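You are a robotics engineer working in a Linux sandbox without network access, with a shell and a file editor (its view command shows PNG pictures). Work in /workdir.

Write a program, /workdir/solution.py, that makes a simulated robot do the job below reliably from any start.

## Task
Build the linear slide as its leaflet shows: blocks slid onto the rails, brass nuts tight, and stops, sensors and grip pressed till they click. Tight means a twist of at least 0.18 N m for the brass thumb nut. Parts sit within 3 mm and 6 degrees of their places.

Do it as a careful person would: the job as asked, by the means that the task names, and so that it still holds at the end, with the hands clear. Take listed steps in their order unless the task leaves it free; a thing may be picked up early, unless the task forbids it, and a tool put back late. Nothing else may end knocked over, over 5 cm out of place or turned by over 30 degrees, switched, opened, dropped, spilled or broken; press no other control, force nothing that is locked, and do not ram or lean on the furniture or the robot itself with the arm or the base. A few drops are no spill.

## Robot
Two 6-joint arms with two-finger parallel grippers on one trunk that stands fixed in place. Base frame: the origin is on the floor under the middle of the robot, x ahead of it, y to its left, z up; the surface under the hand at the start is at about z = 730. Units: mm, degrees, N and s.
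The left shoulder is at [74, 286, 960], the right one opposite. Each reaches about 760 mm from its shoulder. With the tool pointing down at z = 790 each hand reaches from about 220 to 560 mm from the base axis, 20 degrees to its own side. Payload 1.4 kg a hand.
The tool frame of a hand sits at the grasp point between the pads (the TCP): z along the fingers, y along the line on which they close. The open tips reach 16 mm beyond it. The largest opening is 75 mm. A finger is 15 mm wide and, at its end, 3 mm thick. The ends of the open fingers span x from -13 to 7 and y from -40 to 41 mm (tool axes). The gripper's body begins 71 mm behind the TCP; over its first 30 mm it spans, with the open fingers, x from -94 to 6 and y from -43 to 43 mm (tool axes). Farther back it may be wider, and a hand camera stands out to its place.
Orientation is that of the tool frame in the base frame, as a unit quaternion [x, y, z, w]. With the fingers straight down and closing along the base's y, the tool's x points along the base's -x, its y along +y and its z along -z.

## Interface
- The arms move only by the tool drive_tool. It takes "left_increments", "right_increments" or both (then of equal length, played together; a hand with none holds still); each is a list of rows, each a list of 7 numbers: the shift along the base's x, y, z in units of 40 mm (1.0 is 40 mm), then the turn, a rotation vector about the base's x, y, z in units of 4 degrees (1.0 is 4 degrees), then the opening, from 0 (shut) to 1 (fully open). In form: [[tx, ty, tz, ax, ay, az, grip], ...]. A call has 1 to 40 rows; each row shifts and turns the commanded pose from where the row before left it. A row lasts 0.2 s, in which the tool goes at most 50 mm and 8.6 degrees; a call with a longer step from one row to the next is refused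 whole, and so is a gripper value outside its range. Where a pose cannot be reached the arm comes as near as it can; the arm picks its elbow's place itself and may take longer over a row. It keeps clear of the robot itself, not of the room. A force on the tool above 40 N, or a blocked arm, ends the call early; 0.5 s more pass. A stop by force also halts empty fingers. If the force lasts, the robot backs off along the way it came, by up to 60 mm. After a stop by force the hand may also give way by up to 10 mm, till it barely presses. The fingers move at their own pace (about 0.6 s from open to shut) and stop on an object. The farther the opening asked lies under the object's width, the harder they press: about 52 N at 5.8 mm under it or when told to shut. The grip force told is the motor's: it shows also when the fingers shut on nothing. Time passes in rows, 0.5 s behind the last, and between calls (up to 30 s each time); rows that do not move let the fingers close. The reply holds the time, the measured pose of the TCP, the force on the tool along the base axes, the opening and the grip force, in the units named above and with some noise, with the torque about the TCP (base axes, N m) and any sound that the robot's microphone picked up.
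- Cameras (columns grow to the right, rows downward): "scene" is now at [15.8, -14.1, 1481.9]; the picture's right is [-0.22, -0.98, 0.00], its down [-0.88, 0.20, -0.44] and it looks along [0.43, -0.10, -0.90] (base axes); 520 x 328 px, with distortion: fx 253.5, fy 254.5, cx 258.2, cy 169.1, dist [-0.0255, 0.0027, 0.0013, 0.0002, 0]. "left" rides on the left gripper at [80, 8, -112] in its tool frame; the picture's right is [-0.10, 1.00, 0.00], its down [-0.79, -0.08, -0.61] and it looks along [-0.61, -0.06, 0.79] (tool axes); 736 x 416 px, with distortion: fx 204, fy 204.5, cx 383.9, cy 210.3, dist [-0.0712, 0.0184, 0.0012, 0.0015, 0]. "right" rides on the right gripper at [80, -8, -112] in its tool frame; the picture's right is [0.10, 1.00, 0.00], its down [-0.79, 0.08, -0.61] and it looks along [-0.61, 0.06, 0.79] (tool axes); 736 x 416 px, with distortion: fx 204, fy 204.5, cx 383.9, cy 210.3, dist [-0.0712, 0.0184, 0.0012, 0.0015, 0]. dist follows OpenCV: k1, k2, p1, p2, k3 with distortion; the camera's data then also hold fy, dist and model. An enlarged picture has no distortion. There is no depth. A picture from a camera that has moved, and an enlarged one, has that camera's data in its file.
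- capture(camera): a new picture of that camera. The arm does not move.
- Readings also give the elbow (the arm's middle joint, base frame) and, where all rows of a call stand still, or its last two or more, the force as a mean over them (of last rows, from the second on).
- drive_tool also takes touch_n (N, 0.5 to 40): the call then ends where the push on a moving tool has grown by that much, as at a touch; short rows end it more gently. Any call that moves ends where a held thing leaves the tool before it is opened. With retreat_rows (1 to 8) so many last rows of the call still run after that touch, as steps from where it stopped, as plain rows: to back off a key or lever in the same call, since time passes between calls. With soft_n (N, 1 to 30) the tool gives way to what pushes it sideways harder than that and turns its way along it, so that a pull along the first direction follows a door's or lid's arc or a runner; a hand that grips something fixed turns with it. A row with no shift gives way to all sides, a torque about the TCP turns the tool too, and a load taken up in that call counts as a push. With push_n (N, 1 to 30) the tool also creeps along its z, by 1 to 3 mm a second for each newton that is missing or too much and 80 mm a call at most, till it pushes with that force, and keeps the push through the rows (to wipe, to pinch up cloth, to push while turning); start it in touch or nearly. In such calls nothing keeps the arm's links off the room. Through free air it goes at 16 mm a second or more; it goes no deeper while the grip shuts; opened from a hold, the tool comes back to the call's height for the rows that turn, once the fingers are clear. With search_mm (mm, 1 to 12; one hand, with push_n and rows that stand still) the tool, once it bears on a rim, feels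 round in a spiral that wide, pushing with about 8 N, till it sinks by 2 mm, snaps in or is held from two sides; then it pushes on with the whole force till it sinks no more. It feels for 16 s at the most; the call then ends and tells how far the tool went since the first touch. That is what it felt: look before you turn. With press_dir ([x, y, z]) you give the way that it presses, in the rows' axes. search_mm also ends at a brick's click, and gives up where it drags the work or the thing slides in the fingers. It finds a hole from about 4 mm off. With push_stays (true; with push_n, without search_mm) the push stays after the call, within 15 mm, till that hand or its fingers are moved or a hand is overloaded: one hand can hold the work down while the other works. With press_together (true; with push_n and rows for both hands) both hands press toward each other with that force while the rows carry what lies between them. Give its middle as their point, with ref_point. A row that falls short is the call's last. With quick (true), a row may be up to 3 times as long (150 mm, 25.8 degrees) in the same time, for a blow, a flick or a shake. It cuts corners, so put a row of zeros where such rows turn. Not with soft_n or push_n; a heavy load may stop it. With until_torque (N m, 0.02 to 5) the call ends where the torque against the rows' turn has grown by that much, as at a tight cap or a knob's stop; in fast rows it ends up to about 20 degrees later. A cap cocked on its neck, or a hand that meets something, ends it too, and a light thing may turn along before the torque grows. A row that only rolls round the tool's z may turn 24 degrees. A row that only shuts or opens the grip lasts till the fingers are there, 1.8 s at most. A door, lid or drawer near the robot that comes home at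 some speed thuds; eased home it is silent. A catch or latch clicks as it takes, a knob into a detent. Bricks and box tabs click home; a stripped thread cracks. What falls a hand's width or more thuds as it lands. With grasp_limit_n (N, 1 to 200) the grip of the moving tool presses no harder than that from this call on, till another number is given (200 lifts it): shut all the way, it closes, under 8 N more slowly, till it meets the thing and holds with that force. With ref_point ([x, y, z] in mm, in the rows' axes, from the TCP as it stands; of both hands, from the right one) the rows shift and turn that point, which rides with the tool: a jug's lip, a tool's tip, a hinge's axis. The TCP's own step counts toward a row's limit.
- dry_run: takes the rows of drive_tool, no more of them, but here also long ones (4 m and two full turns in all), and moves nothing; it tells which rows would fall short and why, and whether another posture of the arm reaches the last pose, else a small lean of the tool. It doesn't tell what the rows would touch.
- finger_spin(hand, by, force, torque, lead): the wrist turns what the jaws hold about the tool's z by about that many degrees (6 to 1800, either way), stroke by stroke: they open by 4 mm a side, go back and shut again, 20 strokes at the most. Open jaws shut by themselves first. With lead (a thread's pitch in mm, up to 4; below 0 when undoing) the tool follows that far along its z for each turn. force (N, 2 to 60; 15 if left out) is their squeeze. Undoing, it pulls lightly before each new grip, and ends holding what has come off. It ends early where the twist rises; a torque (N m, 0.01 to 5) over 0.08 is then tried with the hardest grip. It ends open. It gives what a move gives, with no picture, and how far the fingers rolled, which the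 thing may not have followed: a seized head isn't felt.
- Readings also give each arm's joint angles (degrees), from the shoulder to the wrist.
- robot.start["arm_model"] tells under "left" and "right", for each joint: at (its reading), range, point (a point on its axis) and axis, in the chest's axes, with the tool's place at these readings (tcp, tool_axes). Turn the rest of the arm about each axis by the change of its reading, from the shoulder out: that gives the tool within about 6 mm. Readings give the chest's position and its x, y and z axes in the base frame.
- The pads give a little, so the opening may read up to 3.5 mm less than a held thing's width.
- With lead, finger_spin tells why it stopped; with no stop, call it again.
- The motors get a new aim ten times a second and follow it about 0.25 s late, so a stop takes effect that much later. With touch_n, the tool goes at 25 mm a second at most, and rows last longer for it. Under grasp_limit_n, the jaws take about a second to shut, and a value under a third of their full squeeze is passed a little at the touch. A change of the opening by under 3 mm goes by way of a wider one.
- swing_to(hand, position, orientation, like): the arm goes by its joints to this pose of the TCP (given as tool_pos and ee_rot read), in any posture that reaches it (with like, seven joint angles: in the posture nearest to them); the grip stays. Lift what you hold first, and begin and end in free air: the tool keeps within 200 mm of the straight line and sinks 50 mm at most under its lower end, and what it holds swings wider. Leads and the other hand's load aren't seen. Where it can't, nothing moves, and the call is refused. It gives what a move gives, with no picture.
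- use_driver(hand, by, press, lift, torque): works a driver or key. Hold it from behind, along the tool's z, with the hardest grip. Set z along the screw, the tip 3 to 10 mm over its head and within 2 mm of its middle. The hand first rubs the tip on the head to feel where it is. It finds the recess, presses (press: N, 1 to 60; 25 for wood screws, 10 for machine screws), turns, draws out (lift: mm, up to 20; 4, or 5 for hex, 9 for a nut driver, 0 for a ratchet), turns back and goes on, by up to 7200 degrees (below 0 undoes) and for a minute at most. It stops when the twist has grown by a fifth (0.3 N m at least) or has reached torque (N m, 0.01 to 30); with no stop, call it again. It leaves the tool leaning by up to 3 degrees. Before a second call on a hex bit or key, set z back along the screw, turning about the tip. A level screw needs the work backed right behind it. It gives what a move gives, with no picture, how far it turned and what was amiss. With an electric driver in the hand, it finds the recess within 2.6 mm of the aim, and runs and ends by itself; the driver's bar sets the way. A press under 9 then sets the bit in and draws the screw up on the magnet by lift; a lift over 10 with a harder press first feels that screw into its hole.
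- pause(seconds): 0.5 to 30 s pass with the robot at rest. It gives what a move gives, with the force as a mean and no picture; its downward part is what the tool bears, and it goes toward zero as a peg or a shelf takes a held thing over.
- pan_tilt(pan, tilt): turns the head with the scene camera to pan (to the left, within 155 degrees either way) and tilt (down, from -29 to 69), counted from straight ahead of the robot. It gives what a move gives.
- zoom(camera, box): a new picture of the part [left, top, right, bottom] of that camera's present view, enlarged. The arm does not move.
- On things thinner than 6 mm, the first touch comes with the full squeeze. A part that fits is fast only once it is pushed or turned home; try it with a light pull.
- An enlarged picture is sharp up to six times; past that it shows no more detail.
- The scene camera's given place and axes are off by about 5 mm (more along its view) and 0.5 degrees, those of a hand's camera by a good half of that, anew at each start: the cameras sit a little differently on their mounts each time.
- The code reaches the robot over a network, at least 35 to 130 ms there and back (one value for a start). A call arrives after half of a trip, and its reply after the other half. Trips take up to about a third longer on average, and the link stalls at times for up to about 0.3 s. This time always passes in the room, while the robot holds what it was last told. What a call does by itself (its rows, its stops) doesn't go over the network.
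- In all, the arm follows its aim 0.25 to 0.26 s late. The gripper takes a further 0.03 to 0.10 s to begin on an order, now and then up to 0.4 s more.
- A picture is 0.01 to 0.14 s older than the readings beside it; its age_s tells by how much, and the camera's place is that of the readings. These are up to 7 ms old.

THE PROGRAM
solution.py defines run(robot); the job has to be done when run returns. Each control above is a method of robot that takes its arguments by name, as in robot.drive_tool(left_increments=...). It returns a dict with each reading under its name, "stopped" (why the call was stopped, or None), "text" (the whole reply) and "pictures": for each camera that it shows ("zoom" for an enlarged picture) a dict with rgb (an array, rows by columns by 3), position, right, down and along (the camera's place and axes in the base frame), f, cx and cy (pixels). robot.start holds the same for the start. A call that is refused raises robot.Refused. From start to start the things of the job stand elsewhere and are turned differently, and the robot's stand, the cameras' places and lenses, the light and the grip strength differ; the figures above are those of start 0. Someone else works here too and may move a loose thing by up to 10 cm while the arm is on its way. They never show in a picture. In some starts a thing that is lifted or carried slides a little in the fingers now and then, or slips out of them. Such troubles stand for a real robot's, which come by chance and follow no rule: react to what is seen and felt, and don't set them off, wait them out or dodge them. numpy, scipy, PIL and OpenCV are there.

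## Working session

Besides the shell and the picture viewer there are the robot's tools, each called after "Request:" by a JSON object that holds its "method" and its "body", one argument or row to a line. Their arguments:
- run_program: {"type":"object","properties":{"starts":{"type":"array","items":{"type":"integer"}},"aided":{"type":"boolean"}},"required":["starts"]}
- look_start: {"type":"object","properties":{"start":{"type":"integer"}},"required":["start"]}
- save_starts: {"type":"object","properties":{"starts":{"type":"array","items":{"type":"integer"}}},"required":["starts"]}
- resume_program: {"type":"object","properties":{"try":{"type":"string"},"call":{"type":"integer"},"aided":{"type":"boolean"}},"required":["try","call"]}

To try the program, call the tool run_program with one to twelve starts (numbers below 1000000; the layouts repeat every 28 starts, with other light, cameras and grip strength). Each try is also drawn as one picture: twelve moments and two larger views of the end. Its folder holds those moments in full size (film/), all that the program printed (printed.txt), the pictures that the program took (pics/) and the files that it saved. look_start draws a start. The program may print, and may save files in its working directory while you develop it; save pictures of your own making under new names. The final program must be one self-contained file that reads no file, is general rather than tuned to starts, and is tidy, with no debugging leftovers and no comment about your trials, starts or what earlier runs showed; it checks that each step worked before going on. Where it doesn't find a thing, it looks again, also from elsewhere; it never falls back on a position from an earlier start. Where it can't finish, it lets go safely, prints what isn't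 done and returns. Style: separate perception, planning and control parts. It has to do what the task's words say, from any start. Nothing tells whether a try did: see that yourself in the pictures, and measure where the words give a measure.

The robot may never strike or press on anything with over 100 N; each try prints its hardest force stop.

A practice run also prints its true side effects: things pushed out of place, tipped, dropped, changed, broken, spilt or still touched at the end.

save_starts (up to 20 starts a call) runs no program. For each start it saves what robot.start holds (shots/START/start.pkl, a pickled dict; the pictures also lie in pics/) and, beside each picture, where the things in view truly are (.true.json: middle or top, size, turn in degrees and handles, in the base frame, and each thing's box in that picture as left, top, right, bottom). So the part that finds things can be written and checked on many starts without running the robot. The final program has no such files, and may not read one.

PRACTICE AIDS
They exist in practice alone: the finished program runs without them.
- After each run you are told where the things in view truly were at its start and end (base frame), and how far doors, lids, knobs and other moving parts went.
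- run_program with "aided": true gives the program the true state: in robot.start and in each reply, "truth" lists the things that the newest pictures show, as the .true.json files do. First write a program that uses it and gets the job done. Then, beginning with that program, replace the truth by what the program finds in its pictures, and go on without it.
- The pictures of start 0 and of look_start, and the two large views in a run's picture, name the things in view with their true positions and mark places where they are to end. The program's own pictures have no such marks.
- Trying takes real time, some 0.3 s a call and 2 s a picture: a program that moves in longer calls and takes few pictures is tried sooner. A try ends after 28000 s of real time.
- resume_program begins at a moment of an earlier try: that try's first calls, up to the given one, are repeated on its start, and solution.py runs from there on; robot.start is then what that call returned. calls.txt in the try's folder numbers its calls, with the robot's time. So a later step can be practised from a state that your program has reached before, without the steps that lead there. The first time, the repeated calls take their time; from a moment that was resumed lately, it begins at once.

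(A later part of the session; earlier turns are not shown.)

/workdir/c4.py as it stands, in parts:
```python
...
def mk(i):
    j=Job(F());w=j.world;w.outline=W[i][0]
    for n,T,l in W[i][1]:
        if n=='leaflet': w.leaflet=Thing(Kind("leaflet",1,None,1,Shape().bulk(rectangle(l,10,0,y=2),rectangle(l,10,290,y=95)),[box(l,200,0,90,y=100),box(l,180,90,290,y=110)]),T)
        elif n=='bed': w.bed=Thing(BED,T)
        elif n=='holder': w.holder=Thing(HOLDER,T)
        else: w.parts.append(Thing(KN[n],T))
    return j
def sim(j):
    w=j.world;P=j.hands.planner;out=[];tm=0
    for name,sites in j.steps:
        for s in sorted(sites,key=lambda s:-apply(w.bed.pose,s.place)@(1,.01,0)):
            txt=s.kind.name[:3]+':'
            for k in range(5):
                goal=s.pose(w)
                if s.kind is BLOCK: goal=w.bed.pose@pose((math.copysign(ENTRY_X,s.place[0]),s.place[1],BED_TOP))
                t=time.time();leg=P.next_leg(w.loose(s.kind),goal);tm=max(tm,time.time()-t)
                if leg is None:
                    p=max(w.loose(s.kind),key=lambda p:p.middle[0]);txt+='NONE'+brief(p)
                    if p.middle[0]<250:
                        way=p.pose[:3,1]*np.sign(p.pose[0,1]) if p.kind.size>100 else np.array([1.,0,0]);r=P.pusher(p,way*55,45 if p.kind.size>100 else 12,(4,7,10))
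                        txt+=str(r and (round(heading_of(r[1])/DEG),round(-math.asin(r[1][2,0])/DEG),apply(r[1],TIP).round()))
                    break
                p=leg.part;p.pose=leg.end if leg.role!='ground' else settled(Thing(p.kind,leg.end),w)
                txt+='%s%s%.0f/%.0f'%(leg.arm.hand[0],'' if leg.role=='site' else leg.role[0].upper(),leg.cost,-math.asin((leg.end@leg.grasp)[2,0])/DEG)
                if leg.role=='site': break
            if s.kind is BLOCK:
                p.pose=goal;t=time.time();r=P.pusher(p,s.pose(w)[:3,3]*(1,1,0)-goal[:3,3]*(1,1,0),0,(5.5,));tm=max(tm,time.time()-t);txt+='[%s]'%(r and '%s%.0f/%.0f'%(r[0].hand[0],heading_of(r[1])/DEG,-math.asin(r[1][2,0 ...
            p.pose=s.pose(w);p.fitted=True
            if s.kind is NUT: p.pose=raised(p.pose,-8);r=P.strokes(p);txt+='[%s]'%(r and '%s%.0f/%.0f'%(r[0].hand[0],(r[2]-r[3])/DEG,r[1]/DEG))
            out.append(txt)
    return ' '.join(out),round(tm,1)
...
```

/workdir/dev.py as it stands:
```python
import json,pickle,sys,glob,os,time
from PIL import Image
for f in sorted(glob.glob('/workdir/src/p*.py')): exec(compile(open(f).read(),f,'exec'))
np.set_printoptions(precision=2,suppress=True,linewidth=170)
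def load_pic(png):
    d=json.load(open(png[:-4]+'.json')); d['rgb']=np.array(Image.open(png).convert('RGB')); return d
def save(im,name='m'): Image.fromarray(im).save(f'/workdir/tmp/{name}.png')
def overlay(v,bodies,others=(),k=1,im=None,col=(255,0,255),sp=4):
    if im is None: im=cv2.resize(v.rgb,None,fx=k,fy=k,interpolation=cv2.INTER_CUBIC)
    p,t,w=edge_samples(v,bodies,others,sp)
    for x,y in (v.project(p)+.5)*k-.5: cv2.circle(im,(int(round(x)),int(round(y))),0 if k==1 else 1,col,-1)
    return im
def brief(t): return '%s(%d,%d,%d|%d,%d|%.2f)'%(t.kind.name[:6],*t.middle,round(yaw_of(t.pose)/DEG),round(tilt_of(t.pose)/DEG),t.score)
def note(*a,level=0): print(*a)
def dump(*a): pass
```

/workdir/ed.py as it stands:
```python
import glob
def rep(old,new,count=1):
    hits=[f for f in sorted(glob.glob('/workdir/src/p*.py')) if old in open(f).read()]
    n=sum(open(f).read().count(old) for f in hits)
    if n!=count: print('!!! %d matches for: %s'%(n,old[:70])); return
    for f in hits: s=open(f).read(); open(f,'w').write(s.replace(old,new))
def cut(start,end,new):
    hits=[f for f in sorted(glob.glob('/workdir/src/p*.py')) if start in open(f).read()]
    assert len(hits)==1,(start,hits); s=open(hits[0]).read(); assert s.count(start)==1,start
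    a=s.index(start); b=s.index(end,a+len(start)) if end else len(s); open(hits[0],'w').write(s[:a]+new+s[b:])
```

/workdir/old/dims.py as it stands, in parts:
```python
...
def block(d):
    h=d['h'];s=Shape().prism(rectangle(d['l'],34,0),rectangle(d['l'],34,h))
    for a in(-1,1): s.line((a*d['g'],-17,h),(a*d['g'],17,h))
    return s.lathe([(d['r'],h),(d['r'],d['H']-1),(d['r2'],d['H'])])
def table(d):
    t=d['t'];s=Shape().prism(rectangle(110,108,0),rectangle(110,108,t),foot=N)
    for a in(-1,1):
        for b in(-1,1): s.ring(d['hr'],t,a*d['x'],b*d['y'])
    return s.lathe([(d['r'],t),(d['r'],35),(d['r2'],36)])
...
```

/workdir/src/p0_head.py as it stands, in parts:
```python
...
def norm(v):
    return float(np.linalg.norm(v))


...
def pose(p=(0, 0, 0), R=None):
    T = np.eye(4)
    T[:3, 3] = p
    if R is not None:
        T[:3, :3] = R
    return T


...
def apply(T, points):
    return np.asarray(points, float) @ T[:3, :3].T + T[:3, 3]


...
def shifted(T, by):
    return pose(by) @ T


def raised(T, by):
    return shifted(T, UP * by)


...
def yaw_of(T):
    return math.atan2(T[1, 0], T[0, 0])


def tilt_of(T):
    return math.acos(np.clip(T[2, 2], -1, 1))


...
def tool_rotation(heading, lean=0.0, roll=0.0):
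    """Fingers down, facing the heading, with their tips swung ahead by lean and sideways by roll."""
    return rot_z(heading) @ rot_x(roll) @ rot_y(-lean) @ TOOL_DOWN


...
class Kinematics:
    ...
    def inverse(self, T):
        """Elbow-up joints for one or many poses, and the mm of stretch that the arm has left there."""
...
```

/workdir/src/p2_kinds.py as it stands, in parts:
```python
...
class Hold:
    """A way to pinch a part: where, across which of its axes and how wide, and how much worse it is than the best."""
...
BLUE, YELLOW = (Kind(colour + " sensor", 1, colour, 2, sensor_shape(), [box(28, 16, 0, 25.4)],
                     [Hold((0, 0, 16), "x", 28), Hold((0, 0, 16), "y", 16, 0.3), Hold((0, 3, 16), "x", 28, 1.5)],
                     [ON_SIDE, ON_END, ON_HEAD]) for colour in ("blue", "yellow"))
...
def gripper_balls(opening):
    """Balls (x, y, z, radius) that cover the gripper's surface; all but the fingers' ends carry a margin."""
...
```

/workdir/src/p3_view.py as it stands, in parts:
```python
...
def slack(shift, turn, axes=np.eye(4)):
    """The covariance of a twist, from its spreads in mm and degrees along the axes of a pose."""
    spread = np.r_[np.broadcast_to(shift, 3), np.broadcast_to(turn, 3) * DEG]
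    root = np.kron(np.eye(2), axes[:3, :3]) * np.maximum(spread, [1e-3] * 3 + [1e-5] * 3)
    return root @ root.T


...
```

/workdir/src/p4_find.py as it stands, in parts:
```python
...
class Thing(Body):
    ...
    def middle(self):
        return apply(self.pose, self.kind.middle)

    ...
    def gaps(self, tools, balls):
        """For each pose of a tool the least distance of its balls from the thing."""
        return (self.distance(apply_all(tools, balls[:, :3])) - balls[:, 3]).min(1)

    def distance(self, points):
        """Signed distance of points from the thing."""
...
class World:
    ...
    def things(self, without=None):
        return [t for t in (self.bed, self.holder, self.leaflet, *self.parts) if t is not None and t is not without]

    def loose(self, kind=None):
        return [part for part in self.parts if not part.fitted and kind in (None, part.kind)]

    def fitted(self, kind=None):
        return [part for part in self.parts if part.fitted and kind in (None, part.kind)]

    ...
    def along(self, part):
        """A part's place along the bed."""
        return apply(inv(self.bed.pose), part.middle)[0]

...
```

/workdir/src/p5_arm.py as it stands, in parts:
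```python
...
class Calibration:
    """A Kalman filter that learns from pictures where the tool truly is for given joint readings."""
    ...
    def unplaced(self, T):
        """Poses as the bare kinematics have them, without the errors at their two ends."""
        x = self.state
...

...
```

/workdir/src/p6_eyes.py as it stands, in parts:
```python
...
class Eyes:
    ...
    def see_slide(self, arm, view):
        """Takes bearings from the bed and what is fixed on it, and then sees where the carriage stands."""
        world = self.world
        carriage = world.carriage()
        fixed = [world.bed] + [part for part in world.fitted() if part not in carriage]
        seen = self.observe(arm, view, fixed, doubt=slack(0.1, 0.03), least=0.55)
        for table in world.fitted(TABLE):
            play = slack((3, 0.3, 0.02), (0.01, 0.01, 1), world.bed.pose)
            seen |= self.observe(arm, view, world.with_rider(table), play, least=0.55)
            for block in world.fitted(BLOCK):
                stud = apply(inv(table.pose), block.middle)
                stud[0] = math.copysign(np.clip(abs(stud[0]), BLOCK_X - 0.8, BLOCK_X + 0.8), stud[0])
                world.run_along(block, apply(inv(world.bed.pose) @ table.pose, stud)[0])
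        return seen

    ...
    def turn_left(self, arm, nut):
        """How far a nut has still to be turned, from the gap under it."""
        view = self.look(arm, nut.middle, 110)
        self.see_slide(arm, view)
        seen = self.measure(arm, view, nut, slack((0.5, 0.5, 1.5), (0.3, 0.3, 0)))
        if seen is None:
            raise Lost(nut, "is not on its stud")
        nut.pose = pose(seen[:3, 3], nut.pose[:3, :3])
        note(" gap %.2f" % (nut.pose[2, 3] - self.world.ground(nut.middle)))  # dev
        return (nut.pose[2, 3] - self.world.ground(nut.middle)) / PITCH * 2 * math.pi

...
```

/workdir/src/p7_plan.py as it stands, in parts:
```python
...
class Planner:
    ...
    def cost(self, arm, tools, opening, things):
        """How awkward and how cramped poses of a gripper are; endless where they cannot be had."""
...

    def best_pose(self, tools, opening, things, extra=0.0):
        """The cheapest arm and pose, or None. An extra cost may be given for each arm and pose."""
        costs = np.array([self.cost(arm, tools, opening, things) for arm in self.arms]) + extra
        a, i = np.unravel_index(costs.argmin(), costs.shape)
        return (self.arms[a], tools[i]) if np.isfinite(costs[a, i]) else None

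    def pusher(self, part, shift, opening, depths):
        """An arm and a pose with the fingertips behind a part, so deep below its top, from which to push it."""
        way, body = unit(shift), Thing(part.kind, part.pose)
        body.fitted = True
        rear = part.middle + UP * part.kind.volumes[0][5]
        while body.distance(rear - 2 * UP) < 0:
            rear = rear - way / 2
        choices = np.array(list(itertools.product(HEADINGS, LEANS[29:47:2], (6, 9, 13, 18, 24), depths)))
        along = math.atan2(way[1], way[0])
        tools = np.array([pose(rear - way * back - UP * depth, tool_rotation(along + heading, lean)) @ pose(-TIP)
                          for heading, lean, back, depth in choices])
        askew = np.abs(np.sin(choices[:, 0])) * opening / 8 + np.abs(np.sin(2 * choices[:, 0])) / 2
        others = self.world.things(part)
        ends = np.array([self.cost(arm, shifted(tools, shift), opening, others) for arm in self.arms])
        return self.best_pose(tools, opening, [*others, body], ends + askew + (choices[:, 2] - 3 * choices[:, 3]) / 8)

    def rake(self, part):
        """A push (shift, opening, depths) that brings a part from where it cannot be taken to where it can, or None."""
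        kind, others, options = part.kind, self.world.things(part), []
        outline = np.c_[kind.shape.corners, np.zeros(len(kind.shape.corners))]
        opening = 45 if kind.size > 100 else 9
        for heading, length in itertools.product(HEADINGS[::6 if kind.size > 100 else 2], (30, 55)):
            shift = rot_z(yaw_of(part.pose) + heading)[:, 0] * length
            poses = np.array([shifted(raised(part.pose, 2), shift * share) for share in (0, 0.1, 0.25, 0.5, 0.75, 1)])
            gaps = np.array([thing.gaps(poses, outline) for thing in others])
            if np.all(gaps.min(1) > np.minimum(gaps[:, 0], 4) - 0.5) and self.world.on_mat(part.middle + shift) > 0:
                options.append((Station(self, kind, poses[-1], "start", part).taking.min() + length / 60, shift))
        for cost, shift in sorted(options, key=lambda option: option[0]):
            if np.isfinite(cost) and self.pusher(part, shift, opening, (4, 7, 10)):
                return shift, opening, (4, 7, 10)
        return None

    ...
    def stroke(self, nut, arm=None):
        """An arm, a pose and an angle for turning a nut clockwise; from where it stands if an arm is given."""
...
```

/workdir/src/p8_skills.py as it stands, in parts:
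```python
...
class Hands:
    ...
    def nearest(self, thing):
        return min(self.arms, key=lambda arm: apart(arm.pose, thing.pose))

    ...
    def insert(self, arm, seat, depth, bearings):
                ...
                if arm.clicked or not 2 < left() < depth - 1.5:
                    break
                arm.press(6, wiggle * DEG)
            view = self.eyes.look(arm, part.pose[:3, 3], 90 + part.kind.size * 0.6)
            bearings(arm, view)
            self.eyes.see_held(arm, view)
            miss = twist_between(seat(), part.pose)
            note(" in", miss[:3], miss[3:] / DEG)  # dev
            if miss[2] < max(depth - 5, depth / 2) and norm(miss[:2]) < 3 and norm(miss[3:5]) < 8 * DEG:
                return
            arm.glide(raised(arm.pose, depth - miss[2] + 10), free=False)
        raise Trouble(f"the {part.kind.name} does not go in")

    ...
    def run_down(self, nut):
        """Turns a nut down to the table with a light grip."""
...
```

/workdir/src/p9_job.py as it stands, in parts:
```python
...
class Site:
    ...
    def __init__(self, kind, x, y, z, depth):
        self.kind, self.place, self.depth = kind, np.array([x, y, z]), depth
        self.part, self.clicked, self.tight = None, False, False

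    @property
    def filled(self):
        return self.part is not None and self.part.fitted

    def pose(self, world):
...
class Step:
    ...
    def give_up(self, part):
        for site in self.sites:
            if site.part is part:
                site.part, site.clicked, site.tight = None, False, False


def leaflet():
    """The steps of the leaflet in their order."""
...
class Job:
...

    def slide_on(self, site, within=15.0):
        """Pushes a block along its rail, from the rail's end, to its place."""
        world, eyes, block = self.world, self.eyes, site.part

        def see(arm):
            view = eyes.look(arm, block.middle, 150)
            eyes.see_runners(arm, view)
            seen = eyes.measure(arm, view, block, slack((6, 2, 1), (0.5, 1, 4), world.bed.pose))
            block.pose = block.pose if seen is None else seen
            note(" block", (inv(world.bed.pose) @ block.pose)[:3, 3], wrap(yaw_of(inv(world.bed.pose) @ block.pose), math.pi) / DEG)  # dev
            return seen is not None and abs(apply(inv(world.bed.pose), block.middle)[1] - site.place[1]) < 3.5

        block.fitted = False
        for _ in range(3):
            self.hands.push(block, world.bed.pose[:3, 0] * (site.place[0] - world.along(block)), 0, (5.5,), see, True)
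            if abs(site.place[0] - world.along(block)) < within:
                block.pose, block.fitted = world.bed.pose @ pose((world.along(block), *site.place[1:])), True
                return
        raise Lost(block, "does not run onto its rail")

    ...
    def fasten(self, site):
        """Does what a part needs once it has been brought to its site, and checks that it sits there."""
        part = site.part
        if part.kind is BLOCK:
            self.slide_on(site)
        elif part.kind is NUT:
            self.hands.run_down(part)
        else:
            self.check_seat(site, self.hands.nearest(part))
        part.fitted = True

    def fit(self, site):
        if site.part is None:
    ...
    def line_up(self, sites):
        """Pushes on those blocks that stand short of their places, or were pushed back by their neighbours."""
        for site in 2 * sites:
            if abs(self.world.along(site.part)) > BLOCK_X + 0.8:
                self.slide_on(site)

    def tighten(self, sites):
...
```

```bash
cd /workdir && export OMP_NUM_THREADS=1 && python - <<'E'
from ed import *
rep('''        self.part, self.clicked, self.tight = None, False, False

    @property
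    def filled(self):
        return self.part is not None and self.part.fitted
''','''        self.empty()

    def empty(self):
        self.part, self.filled, self.clicked, self.tight = None, False, False, False
''')
rep('site.part, site.clicked, site.tight = None, False, False','site.empty()')
rep('''            self.hands.run_down(part)
''','''            part.fitted = True
            self.hands.run_down(part)
''')
rep('''self.hands.nearest(part))
        part.fitted = True
''','''self.hands.nearest(part))
        site.filled = part.fitted = True
''')
rep('''        block.fitted = False
''','')
rep('''                block.pose, block.fitted = world.bed.pose @ pose((world.along(block), *site.place[1:])), True
''','''                block.pose = world.bed.pose @ pose((world.along(block), *site.place[1:]))
''')
rep('def slide_on(self, site, within=15.0):','def slide_on(self, site):')
rep('world.along(block)) < within:','world.along(block)) < 15:')
rep('''> BLOCK_X + 0.8:
                self.slide_on(site)''','''> BLOCK_X + 0.8:
                site.filled = site.part.fitted = False
                self.fasten(site)''')
rep('''                stud = apply(inv(table.pose), block.middle)
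                stud[0] = math.copysign(np.clip(abs(stud[0]), BLOCK_X - 0.8, BLOCK_X + 0.8), stud[0])
''','''                stud = np.sign(apply(inv(table.pose), block.middle)) * (BLOCK_X, RAIL_Y, 0)
''')
rep('slack((0.5, 0.5, 1.5), (0.3, 0.3, 0))','slack((0.7, 0.4, 1.5), (0.3, 0.3, 0), self.world.bed.pose)')
rep('''            if miss[2] < max(depth - 5, depth / 2) and norm(miss[:2]) < 3 and norm(miss[3:5]) < 8 * DEG:
''','''            if arm.clicked or (miss[2] < max(depth - 5, depth / 2) and norm(miss[:2]) < 4.5 and tilt_of(part.pose) < 0.15):
''')
E
python - <<'E'
s=open('/workdir/c4.py').read()
s=s.replace('for name,sites in j.steps:','for st in j.steps:').replace('sorted(sites,','sorted(st.sites,')
a=s.index("                    p=max(w.loose"); b=s.index("                p=leg.part")
s=s[:a]+'''                    for p in sorted(w.loose(s.kind),key=lambda p:-p.middle[0]):
                        t=time.time();r=P.rake(p);tm=max(tm,time.time()-t)
                        if r: break
                    txt+='NONE'+brief(p)+str(r and r[0])
                    if r: p.pose=shifted(p.pose,r[0]); continue
                    break
'''+s[b:]
s=s.replace("raised(p.pose,-8);r=P.strokes(p);txt+='[%s]'%(r and '%s%.0f/%.0f'%(r[0].hand[0],(r[2]-r[3])/DEG,r[1]/DEG))","raised(p.pose,-5.6);r=P.stroke(p);txt+='[%s]'%(r and '%s%.0f/%.0f'%(r[0].hand[0],r[2]/DEG,-math.asin(r[1][2,0])/DEG))\n            if s.kind is GRIP: txt+=str([int(bool(P.pusher(n,w.bed.pose[:3,0]*a,0,(7,)))) for n in w.fitted(NUT) for a in SIGNS]).replace(', ','')")
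open('/workdir/c4.py','w').write(s)
E
(python c4.py 0 1 3 5 > tmp/a.txt &  python c4.py 6 7 9 11 > tmp/b.txt; wait; cat tmp/a.txt tmp/b.txt)
```

```text
0 rai:r1/15 rai:l9/40 blo:r2/30[l-0/5] blo:r1/10[r-0/5] blo:r1/15[l-0/5] blo:r4/-20[r-0/5] sto:l0/10 sto:r0/10 sto:r3/-15 sto:NONEstop(210,-242,741|26,90|1.00)[54.84 -4.14  0.  ]rG11/-0r5/55 tab:l0/10 nut:r1/10[l195/10] nut:r2/5[r195/5] nut:rG8/-15r1/10[r180/10] nut:rG9/-15r1/10[r195/10] gri:l0/10[11111111] blu:l1/15 yel:lG10/-25r1/15 sca:l3/10 1.2
1 rai:r1/15 rai:NONErail(182,204,736|87,0|1.00)[54.93 -2.83  0.  ]r1/15 blo:r3/40[l-0/5] blo:r1/10[r-0/5] blo:r2/25[l-0/5] blo:r4/-20[r-0/5] sto:r1/25 sto:r0/10 sto:r0/15 sto:r1/-5 tab:l0/10 nut:l1/10[l195/5] nut:r1/10[l195/10] nut:r1/10[l195/10] nut:rG8/-15l1/10[r180/10] gri:lG14/45r5/65[11111111] blu:l1/15 yel:l4/15 sca:l3/-0 1.0
3 rai:l2/25 rai:l1/10 blo:l6/45[l0/15] blo:r4/30[r30/25] blo:rG8/30l1/10[l0/5] blo:r8/50[r0/15] sto:l3/40 sto:r1/25 sto:r2/40 sto:r0/15 tab:l2/30 nut:l2/25[l135/30] nut:l3/30[l120/35] nut:l1/15[l195/10] nut:r4/40[l180/10] gri:lG14/50r5/65[11111111] blu:l1/20 yel:l4/30 sca:l3/-0 2.5
5 rai:r1/15 rai:r1/15 blo:r3/40[l0/5] blo:r1/10[r0/5] blo:r2/25[l0/5] blo:r1/10[r0/5] sto:l0/15 sto:r0/10 sto:r0/15 sto:r1/-5 tab:l0/10 nut:l1/25[l195/5] nut:r1/10[r195/10] nut:rG8/-15l0/10[l195/10] nut:l8/45[l180/10] gri:l1/10[11111111] blu:l2/15 yel:l1/20 sca:l2/10 0.5
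6 rai:l7/50 rai:l1/15 blo:l4/20[l0/25] blo:r5/30[None] blo:rG6/15l1/10[l0/5] blo:r2/20[r15/25] sto:l3/40 sto:r2/35 sto:r4/45 sto:r4/50 tab:l1/30 nut:l4/35[l105/40] nut:l5/35[l105/45] nut:l1/15[l165/15] nut:l2/25[l120/25] gri:l3/40[11111111] blu:l4/30 yel:NONEyellow(373,359,742|151,0|1.00)[-15.67  25.58   0.  ]NONEyellow(357,384,742|151,0|1.00)[-15.67  25.58   0.  ]NONEyellow(341,410,742|151,0|1.00)[-15.67  25.58   0.  ]NONEyellow(326,436,742|151,0|1.00)[-15.67  25.58   0.  ]NONEyellow(310,461,742|151,0|1.00)[-26.36  14.32   0.  ] sca:l3/10 2.3
7 rai:r1/15 rai:r1/10 blo:r3/35[l-2/25] blo:r1/10[r-2/5] blo:r1/20[l-2/15] blo:r9/55[r-2/5] sto:r1/20 sto:r0/10 sto:r0/10 sto:r0/10 tab:l1/30 nut:r2/20[r120/20] nut:r1/10[r195/10] nut:r3/35[r195/5] nut:NONEnut(666,-294,737|0,0|1.00)None[r195/5] gri:lG14/50r5/65[11111111] yel:l1/10 blu:l2/25 sca:lG8/10r3/20 2.4
9 rai:r1/20 rai:l1/15 blo:r4/40[l0/15] blo:r1/10[r0/5] blo:r2/25[l0/5] blo:r2/-10[r0/5] sto:r1/25 sto:r1/20 sto:r2/35 sto:r8/60 tab:l0/15 nut:l2/25[l135/30] nut:r1/15[r150/20] nut:r1/10[l195/10] nut:r1/5[r195/10] gri:lG14/50r5/65[11111111] blu:l6/35 yel:lG7/5r1/20 sca:l3/10 1.1
11 rai:l2/20 rai:l1/10 blo:l4/40[None] blo:rG6/15l1/10[l91/5] blo:r7/45[l1/25] blo:rG15/55l1/10[l1/5] sto:l1/25 sto:l2/35 sto:r1/25 sto:r4/50 tab:l4/45 nut:l2/25[l135/30] nut:l2/20[l150/25] nut:l1/10[l195/10] nut:l3/40[l195/10] gri:lG14/50r5/65[11111111] yel:l5/30 blu:l1/20 sca:l4/-5 2.5
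```

```bash
cd /workdir && export OMP_NUM_THREADS=1 && cat > why.py <<'E'
from dev import *
def why(P,arm,T,opening,things):
    tools=T[None]; off=arm.calibration.state[Calibration.OFFSET]; out=[]
    for rise in (40,0):
        q,sp=arm.kinematics.inverse(arm.calibration.unplaced(raised(tools,rise)))
        if sp[0]<3: out.append('spare%d:%.0f'%(rise,sp[0]))
        r=np.minimum(q-off-arm.kinematics.low,arm.kinematics.high-q+off)[0]/DEG
        if r.min()<4: out.append('j%d:%.0f'%(r.argmin(),r.min()))
    b=gripper_balls(round(opening)); g=(apply(T,b[:,:3])[:,2]-b[:,3]).min()-MAT_Z
    if g<1: out.append('mat%.0f'%g)
    for t in (P.world.robot,*things):
        g=t.gaps(tools,b)[0]
        if g<(0.3 if t.fitted or t.kind in(BED,HOLDER) else 1.5): out.append('%s%.0f'%(t.kind.name[:4],g))
    return ','.join(out) or 'OK%.1f'%P.cost(arm,tools,opening,things)[0]
E
python - <<'E'
from c4 import *
from why import why
j=mk(6);w=j.world;P=j.hands.planner;print(w.bed.pose[:3,3],w.leaflet.pose[:3,3],yaw_of(w.leaflet.pose)/DEG,w.leaflet.kind.volumes)
for st in j.steps[:6]:
    for s in st.sites: p=w.loose(s.kind)[0];p.pose=s.pose(w);p.fitted=True
s=j.steps[6].sites[1];at=s.pose(w);print(at[:3,3])
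for h in (0,90):
  for lean in range(10,70,5):
    T=pose(apply(at,(0,0,16)),tool_rotation(h*DEG,lean*DEG))@pose(-PINCH)
    print(h,lean,[why(P,a,T,32 if h==0 else 20,w.things()) for a in P.arms])
j=mk(7);w=j.world;P=j.hands.planner;n=max(w.loose(NUT),key=lambda p:p.middle[0]);print([(brief(t),int(t.distance(n.middle))) for t in w.things(n) if t.distance(n.middle)<90])
for h in (-30,0,30):
    print(h,[why(P,P.arms[1],pose(apply(n.pose,(0,0,11.5)),tool_rotation(h*DEG,lean*DEG))@pose(-PINCH),33.5,w.things(n)) for lean in range(20,60,5)])
E
```

```text
[551.59  84.33 730.  ] [744.52  96.12 730.  ] -86.20279295900166 [array([  0.  , 100.  ,  45.  , 216.91, 100.  ,  45.  ,   0.  ]), array([  0.  , 110.  , 190.  , 216.91,  90.  , 100.  ,   0.  ])]
[624.61  34.36 744.  ]
0 10 ['spare40:-94,spare0:-89', 'spare40:-126,spare0:-121']
0 15 ['spare40:-74,spare0:-69', 'spare40:-107,spare0:-102']
0 20 ['spare40:-54,spare0:-49', 'spare40:-88,spare0:-83']
0 25 ['spare40:-34,spare0:-29', 'spare40:-69,spare0:-64']
0 30 ['spare40:-14,spare0:-9,nut-1', 'spare40:-50,spare0:-46,nut-1']
0 35 ['nut-4', 'spare40:-32,spare0:-28,nut-4']
0 40 ['tabl0,nut-7,grip-1', 'spare40:-14,spare0:-10,tabl0,nut-7,grip-1']
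0 45 ['tabl-1,nut-8,grip-8', 'tabl-1,nut-8,grip-8']
0 50 ['tabl-3,bloc0,nut-5,grip-14', 'tabl-3,bloc0,nut-5,grip-14']
0 55 ['bed-9,tabl-5,bloc-1,bloc-0,nut-2,grip-15', 'bed-9,tabl-5,bloc-1,bloc-0,nut-2,grip-15']
0 60 ['mat-1,bed-15,tabl-7,bloc-1,bloc-2,stop-1,nut-5,grip-13', 'mat-1,bed-15,tabl-7,bloc-1,bloc-2,stop-1,nut-5,grip-13']
0 65 ['mat-13,bed-27,tabl-5,bloc-1,bloc-3,stop-5,nut-6,grip-11', 'mat-13,bed-27,tabl-5,bloc-1,bloc-3,stop-5,nut-6,grip-11']
90 10 ['spare40:-96,j5:3,spare0:-91,j5:3', 'spare40:-126,spare0:-122']
90 15 ['spare40:-106,j3:1,spare0:-101,j5:2', 'spare40:-115,spare0:-110']
90 20 ['spare40:-116,j3:-1,spare0:-111,j5:-0', 'spare40:-104,spare0:-99']
90 25 ['spare40:-126,j3:-4,spare0:-122,j5:-3', 'spare40:-93,spare0:-89']
90 30 ['spare40:-137,j3:-7,spare0:-133,j5:-5', 'spare40:-83,spare0:-79']
90 35 ['spare40:-148,j3:-10,spare0:-145,j5:-8', 'spare40:-73,spare0:-69']
90 40 ['spare40:-160,j3:-13,spare0:-157,j5:-11', 'spare40:-63,spare0:-60']
90 45 ['spare40:-171,j3:-17,spare0:-169,j5:-14', 'spare40:-54,spare0:-51']
90 50 ['spare40:-183,j3:-20,spare0:-182,j5:-18', 'spare40:-45,spare0:-42']
90 55 ['spare40:-195,j3:-25,spare0:-194,j5:-22', 'spare40:-36,spare0:-34']
90 60 ['spare40:-207,j3:-30,spare0:-207,j5:-27,mat-1', 'spare40:-27,spare0:-26,mat-1']
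90 65 ['spare40:-218,j3:-35,spare0:-219,j5:-32,mat-13,stop-0', 'spare40:-18,spare0:-19,mat-13,stop-0']
[('leafle(707,-44,775|-88,0|1.00)', 31), ('nut(591,-298,737|0,0|1.00)', 62)]
-30 ['spare40:-36,spare0:-33,leaf-25', 'spare40:-17,spare0:-14,leaf-33', 'spare40:1,leaf-30', 'leaf-29', 'leaf-32', 'leaf-32', 'bed-7,leaf-31', 'mat-6,bed-20,leaf-28']
0 ['spare40:-30,spare0:-26,leaf-20', 'spare40:-8,spare0:-4,leaf-20', 'leaf-21', 'leaf-21', 'leaf-20,stop-6', 'leaf-20,stop-19', 'leaf-21,stop-29', 'mat-6,leaf-21,stop-22']
30 ['spare40:-36,spare0:-32,leaf-40', 'spare40:-17,spare0:-13,leaf-35', 'spare40:2,leaf-31', 'leaf-26', 'leaf-21', 'leaf-16', 'leaf-11', 'mat-6,leaf-6']
```

```bash
cd /workdir && export OMP_NUM_THREADS=1 && python - <<'E'
from ed import *
cut('''        choices = np.array(list(itertools.product(HEADINGS''','''    def rake(''','''        along, others = math.atan2(way[1], way[0]), self.world.things(part)
        spots = [(back, depth) for back in (6, 9, 13, 18, 24) for depth in depths]
        tips = np.array([pose(rear - way * back - UP * depth) for back, depth in spots])
        for rolls, limit in (((0,), 6), ((0, -0.2, 0.2, -0.4, 0.4), np.inf)):
            turns = np.array(list(itertools.product(HEADINGS, LEANS[29:49:2], rolls)))
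            grasps = np.array([pose(R=tool_rotation(along + heading, lean, roll)) for heading, lean, roll in turns])
            tools = (tips[:, None] @ grasps @ pose(-TIP)).reshape(-1, 4, 4)
            askew = (np.abs(np.sin(turns[:, 0])) + np.abs(turns[:, 2])) * opening / 8 + 4 * np.abs(turns[:, 2])
            extra = (np.dot(spots, (1, -3))[:, None] / 8 + askew + np.abs(np.sin(2 * turns[:, 0])) / 2).ravel()
            ends = np.array([self.cost(arm, shifted(tools, shift), opening, others) for arm in self.arms])
            best = self.best_pose(tools, opening, [*others, body], ends + extra, limit)
            if best:
                return best
        return None

''')
rep('def best_pose(self, tools, opening, things, extra=0.0):','def best_pose(self, tools, opening, things, extra=0.0, limit=np.inf):')
rep('if np.isfinite(costs[a, i]) else None','if costs[a, i] < limit else None')
rep('''[Hold((0, 0, 16), "x", 28), Hold((0, 0, 16), "y", 16, 0.3), Hold((0, 3, 16), "x", 28, 1.5)],''','''[Hold((0, 0, 16), "x", 28), Hold((0, 0, 16), "y", 16, 0.3), Hold((0, 0, 20.5), "x", 28, 0.8),
                      Hold((0, 4.5, 20.5), "x", 28, 2)],''')
E
(python c4.py 6 11 > tmp/a.txt &  python c4.py 7 8 10 4 > tmp/b.txt; wait; cat tmp/a.txt tmp/b.txt)
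```

```text
6 rai:l7/50 rai:l1/15 blo:l4/20[l0/25] blo:r5/30[r-75/-5] blo:rG6/15l1/10[l0/5] blo:r2/20[r15/25] sto:l3/40 sto:r2/35 sto:r4/45 sto:r4/50 tab:l1/30 nut:l4/35[l105/40] nut:l5/35[l105/45] nut:l1/15[l165/15] nut:l2/25[l120/25] gri:l3/40[11111111] blu:l3/30 yel:l8/40 sca:l3/10 2.4
11 rai:l2/20 rai:l1/10 blo:l4/40[r-59/5] blo:rG6/15l1/10[l91/5] blo:r7/45[l1/25] blo:rG15/55l1/10[l1/5] sto:l1/25 sto:l2/35 sto:r1/25 sto:r4/50 tab:l4/45 nut:l2/25[l135/30] nut:l2/20[l150/25] nut:l1/10[l195/10] nut:l3/40[l195/10] gri:lG14/50r5/65[11111111] yel:l4/30 blu:l1/20 sca:l4/-5 2.5
7 rai:r1/15 rai:r1/10 blo:r3/35[l-2/25] blo:r1/10[r-2/5] blo:r1/20[l-2/15] blo:r9/55[r-2/5] sto:r1/20 sto:r0/10 sto:r0/10 sto:r0/10 tab:l1/30 nut:r2/20[r120/20] nut:r1/10[r195/10] nut:r3/35[r195/5] nut:NONEnut(666,-294,737|0,0|1.00)[-47.63 -27.5    0.  ]r2/25[r195/5] gri:lG14/50r5/65[11111111] yel:l1/10 blu:l2/25 sca:lG8/10r3/20 2.5
8 rai:r1/10 rai:l3/10 blo:r1/20[l0/15] blo:r1/10[r0/5] blo:r1/10[l0/5] blo:r1/10[r0/5] sto:r0/15 sto:r0/10 sto:r0/10 sto:r5/50 tab:l0/15 nut:r1/10[r195/5] nut:r1/10[r195/5] nut:r1/10[r195/10] nut:r6/-15[r195/5] gri:lG14/50r5/65[11111111] blu:l2/25 yel:lG8/-10r1/15 sca:l2/5 1.5
10 rai:r1/15 rai:r2/5 blo:r3/40[l-1/5] blo:r1/10[r-1/5] blo:r3/25[l-1/5] blo:r2/-5[r-1/5] sto:r1/25 sto:r0/10 sto:r0/15 sto:r1/20 tab:l0/10 nut:r2/25[l195/5] nut:r1/10[l195/10] nut:r0/10[l195/10] nut:rG9/-15r1/10[r180/10] gri:l0/10[11111111] blu:l3/-0 yel:lG11/-25r1/15 sca:l2/10 1.6
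4 rai:l1/10 rai:l1/10 blo:l5/30[l-0/5] blo:r2/20[l-0/25] blo:rG7/10l1/10[l-0/5] blo:r5/25[l-0/15] sto:l0/10 sto:r1/25 sto:l2/30 sto:r5/55 tab:l0/10 nut:l1/10[l195/5] nut:l1/10[l195/10] nut:l1/15[l195/10] nut:l1/20[l180/10] gri:lG14/45r5/65[11111111] blu:l1/10 yel:l1/20 sca:l3/10 2.5
```

```bash
cd /workdir && ls && wc -l src/*.py && cat solution.py && cat dev.py && cat devrun.py
```

```text
L
__pycache__
b10.py
c1.py
c2.py
c3.py
c4.py
c5.py
c6.py
c7.py
crop.py
dev.py
devrun.py
e1.py
e2.py
e3.py
e4.py
e5.py
ed.py
exp.py
fitdims.py
mos.py
old
pics
plot.py
runs
shots
show.py
sol_dev.py
sol_nut.py
sol_nut2.py
solution.py
src
start0
tmp
why.py
   202 src/p0_head.py
   133 src/p1_shapes.py
   203 src/p2_kinds.py
   229 src/p3_view.py
   372 src/p4_find.py
   296 src/p5_arm.py
   226 src/p6_eyes.py
   286 src/p7_plan.py
   290 src/p8_skills.py
   269 src/p9_job.py
  2506 total
import sys; sys.path.insert(0,'/workdir')
import dev,devrun,os
def again(p,r):
    job=devrun.get(p,r)
    for (_,a),(_,b) in zip(job.steps,dev.leaflet()):
        for s,t in zip(a,b): s.place,s.depth=t.place,t.depth
    (getattr(job,'run',None) or job.build)()
def run(robot):
    f='/workdir/tmp/resume.txt'
    if robot.start['time']>0 and os.path.exists(f):
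        p=open(f).read().strip(); devrun.go(robot,lambda r:again(p,r),int(p[-8:-4]))
    else: devrun.go(robot,dev.run)
import json,pickle,sys,glob,os,time
from PIL import Image
for f in sorted(glob.glob('/workdir/src/p*.py')): exec(compile(open(f).read(),f,'exec'))
np.set_printoptions(precision=2,suppress=True,linewidth=170)
def load_pic(png):
    d=json.load(open(png[:-4]+'.json')); d['rgb']=np.array(Image.open(png).convert('RGB')); return d
def save(im,name='m'): Image.fromarray(im).save(f'/workdir/tmp/{name}.png')
def overlay(v,bodies,others=(),k=1,im=None,col=(255,0,255),sp=4):
    if im is None: im=cv2.resize(v.rgb,None,fx=k,fy=k,interpolation=cv2.INTER_CUBIC)
    p,t,w=edge_samples(v,bodies,others,sp)
    for x,y in (v.project(p)+.5)*k-.5: cv2.circle(im,(int(round(x)),int(round(y))),0 if k==1 else 1,col,-1)
    return im
def brief(t): return '%s(%d,%d,%d|%d,%d|%.2f)'%(t.kind.name[:6],*t.middle,round(yaw_of(t.pose)/DEG),round(tilt_of(t.pose)/DEG),t.score)
def note(*a,level=0): print(*a)
def dump(*a): pass
"""dev wrapper: logs to a file, numbers the calls, saves states and views"""
import dev,pickle,time,traceback,os,io
import numpy as np
from PIL import Image
class Tap:
    def __init__(s,robot,n0=0): s._r=robot; s.start=robot.start; s.Refused=robot.Refused; s.n=n0; s.t=0; s.last=None
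    def __getattr__(s,name):
        f=getattr(s._r,name)
        def g(**k):
            s.n+=1; r=f(**k); s.t=r.get('time',s.t); s.last=r
            if 'truth' in r and r['truth']: s.truth=r['truth']
            if name not in('zoom','capture','dry_run'):
                extra=[l for l in r['text'].split('\n') if l and not l.startswith(('left_','right_','time','chest','head','truth'))]
                if extra: dev.note('   >',' / '.join(extra)[:300],level=2)
            return r
        return g
def fmt(a): return ' '.join('%.2f'%x if isinstance(x,float) else str(x) for x in a)
def statics():
    d={}
    for k in (dev.ROBOT,dev.BED,dev.HOLDER,*dev.PART_KINDS):
        d['k'+k.name]=k; d['s'+k.name]=k.shape
        for i,h in enumerate(k.holds): d['h%s%d'%(k.name,i)]=h
    return d
def put(obj,path):
    ids={id(v):k for k,v in statics().items()}
    class P(pickle.Pickler):
        def persistent_id(s,o): return 'robot' if isinstance(o,Tap) else ids.get(id(o))
    with open(path,'wb') as f: P(f).dump(obj)
def get(path,robot=None):
    d=statics(); d['robot']=robot
    class U(pickle.Unpickler):
        def persistent_load(s,k): return d[k]
    return U(open(path,'rb')).load()
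def go(robot,main,n0=0):
    tap=Tap(robot,n0); log=open('log.txt','w'); t0=time.time(); os.makedirs('v',exist_ok=True)
    def note(*a,level=0): log.write('%d|%d %.0f %s\n'%(level,tap.n,tap.t,fmt(a))); log.flush()
    def dump(tag,*a):
        if tag=='state': put(a[0],'v/state%04d.pkl'%tap.n); return
        view=a[0]; keep=view._slopes,view.rgb; view._slopes={}
        if tag=='survey': Image.fromarray(view.rgb).save('v/survey%04d.png'%tap.n)
        view.rgb=None
        put(a,'v/%04d_%s.pkl'%(tap.n,tag)); view._slopes,view.rgb=keep
    dev.note,dev.dump=note,dump
    try: main(tap)
    except Exception: s=traceback.format_exc(); note(s); print(s[-700:])
    print('calls',tap.n,'sim %.0f real %.0f'%(tap.t,time.time()-t0))
```

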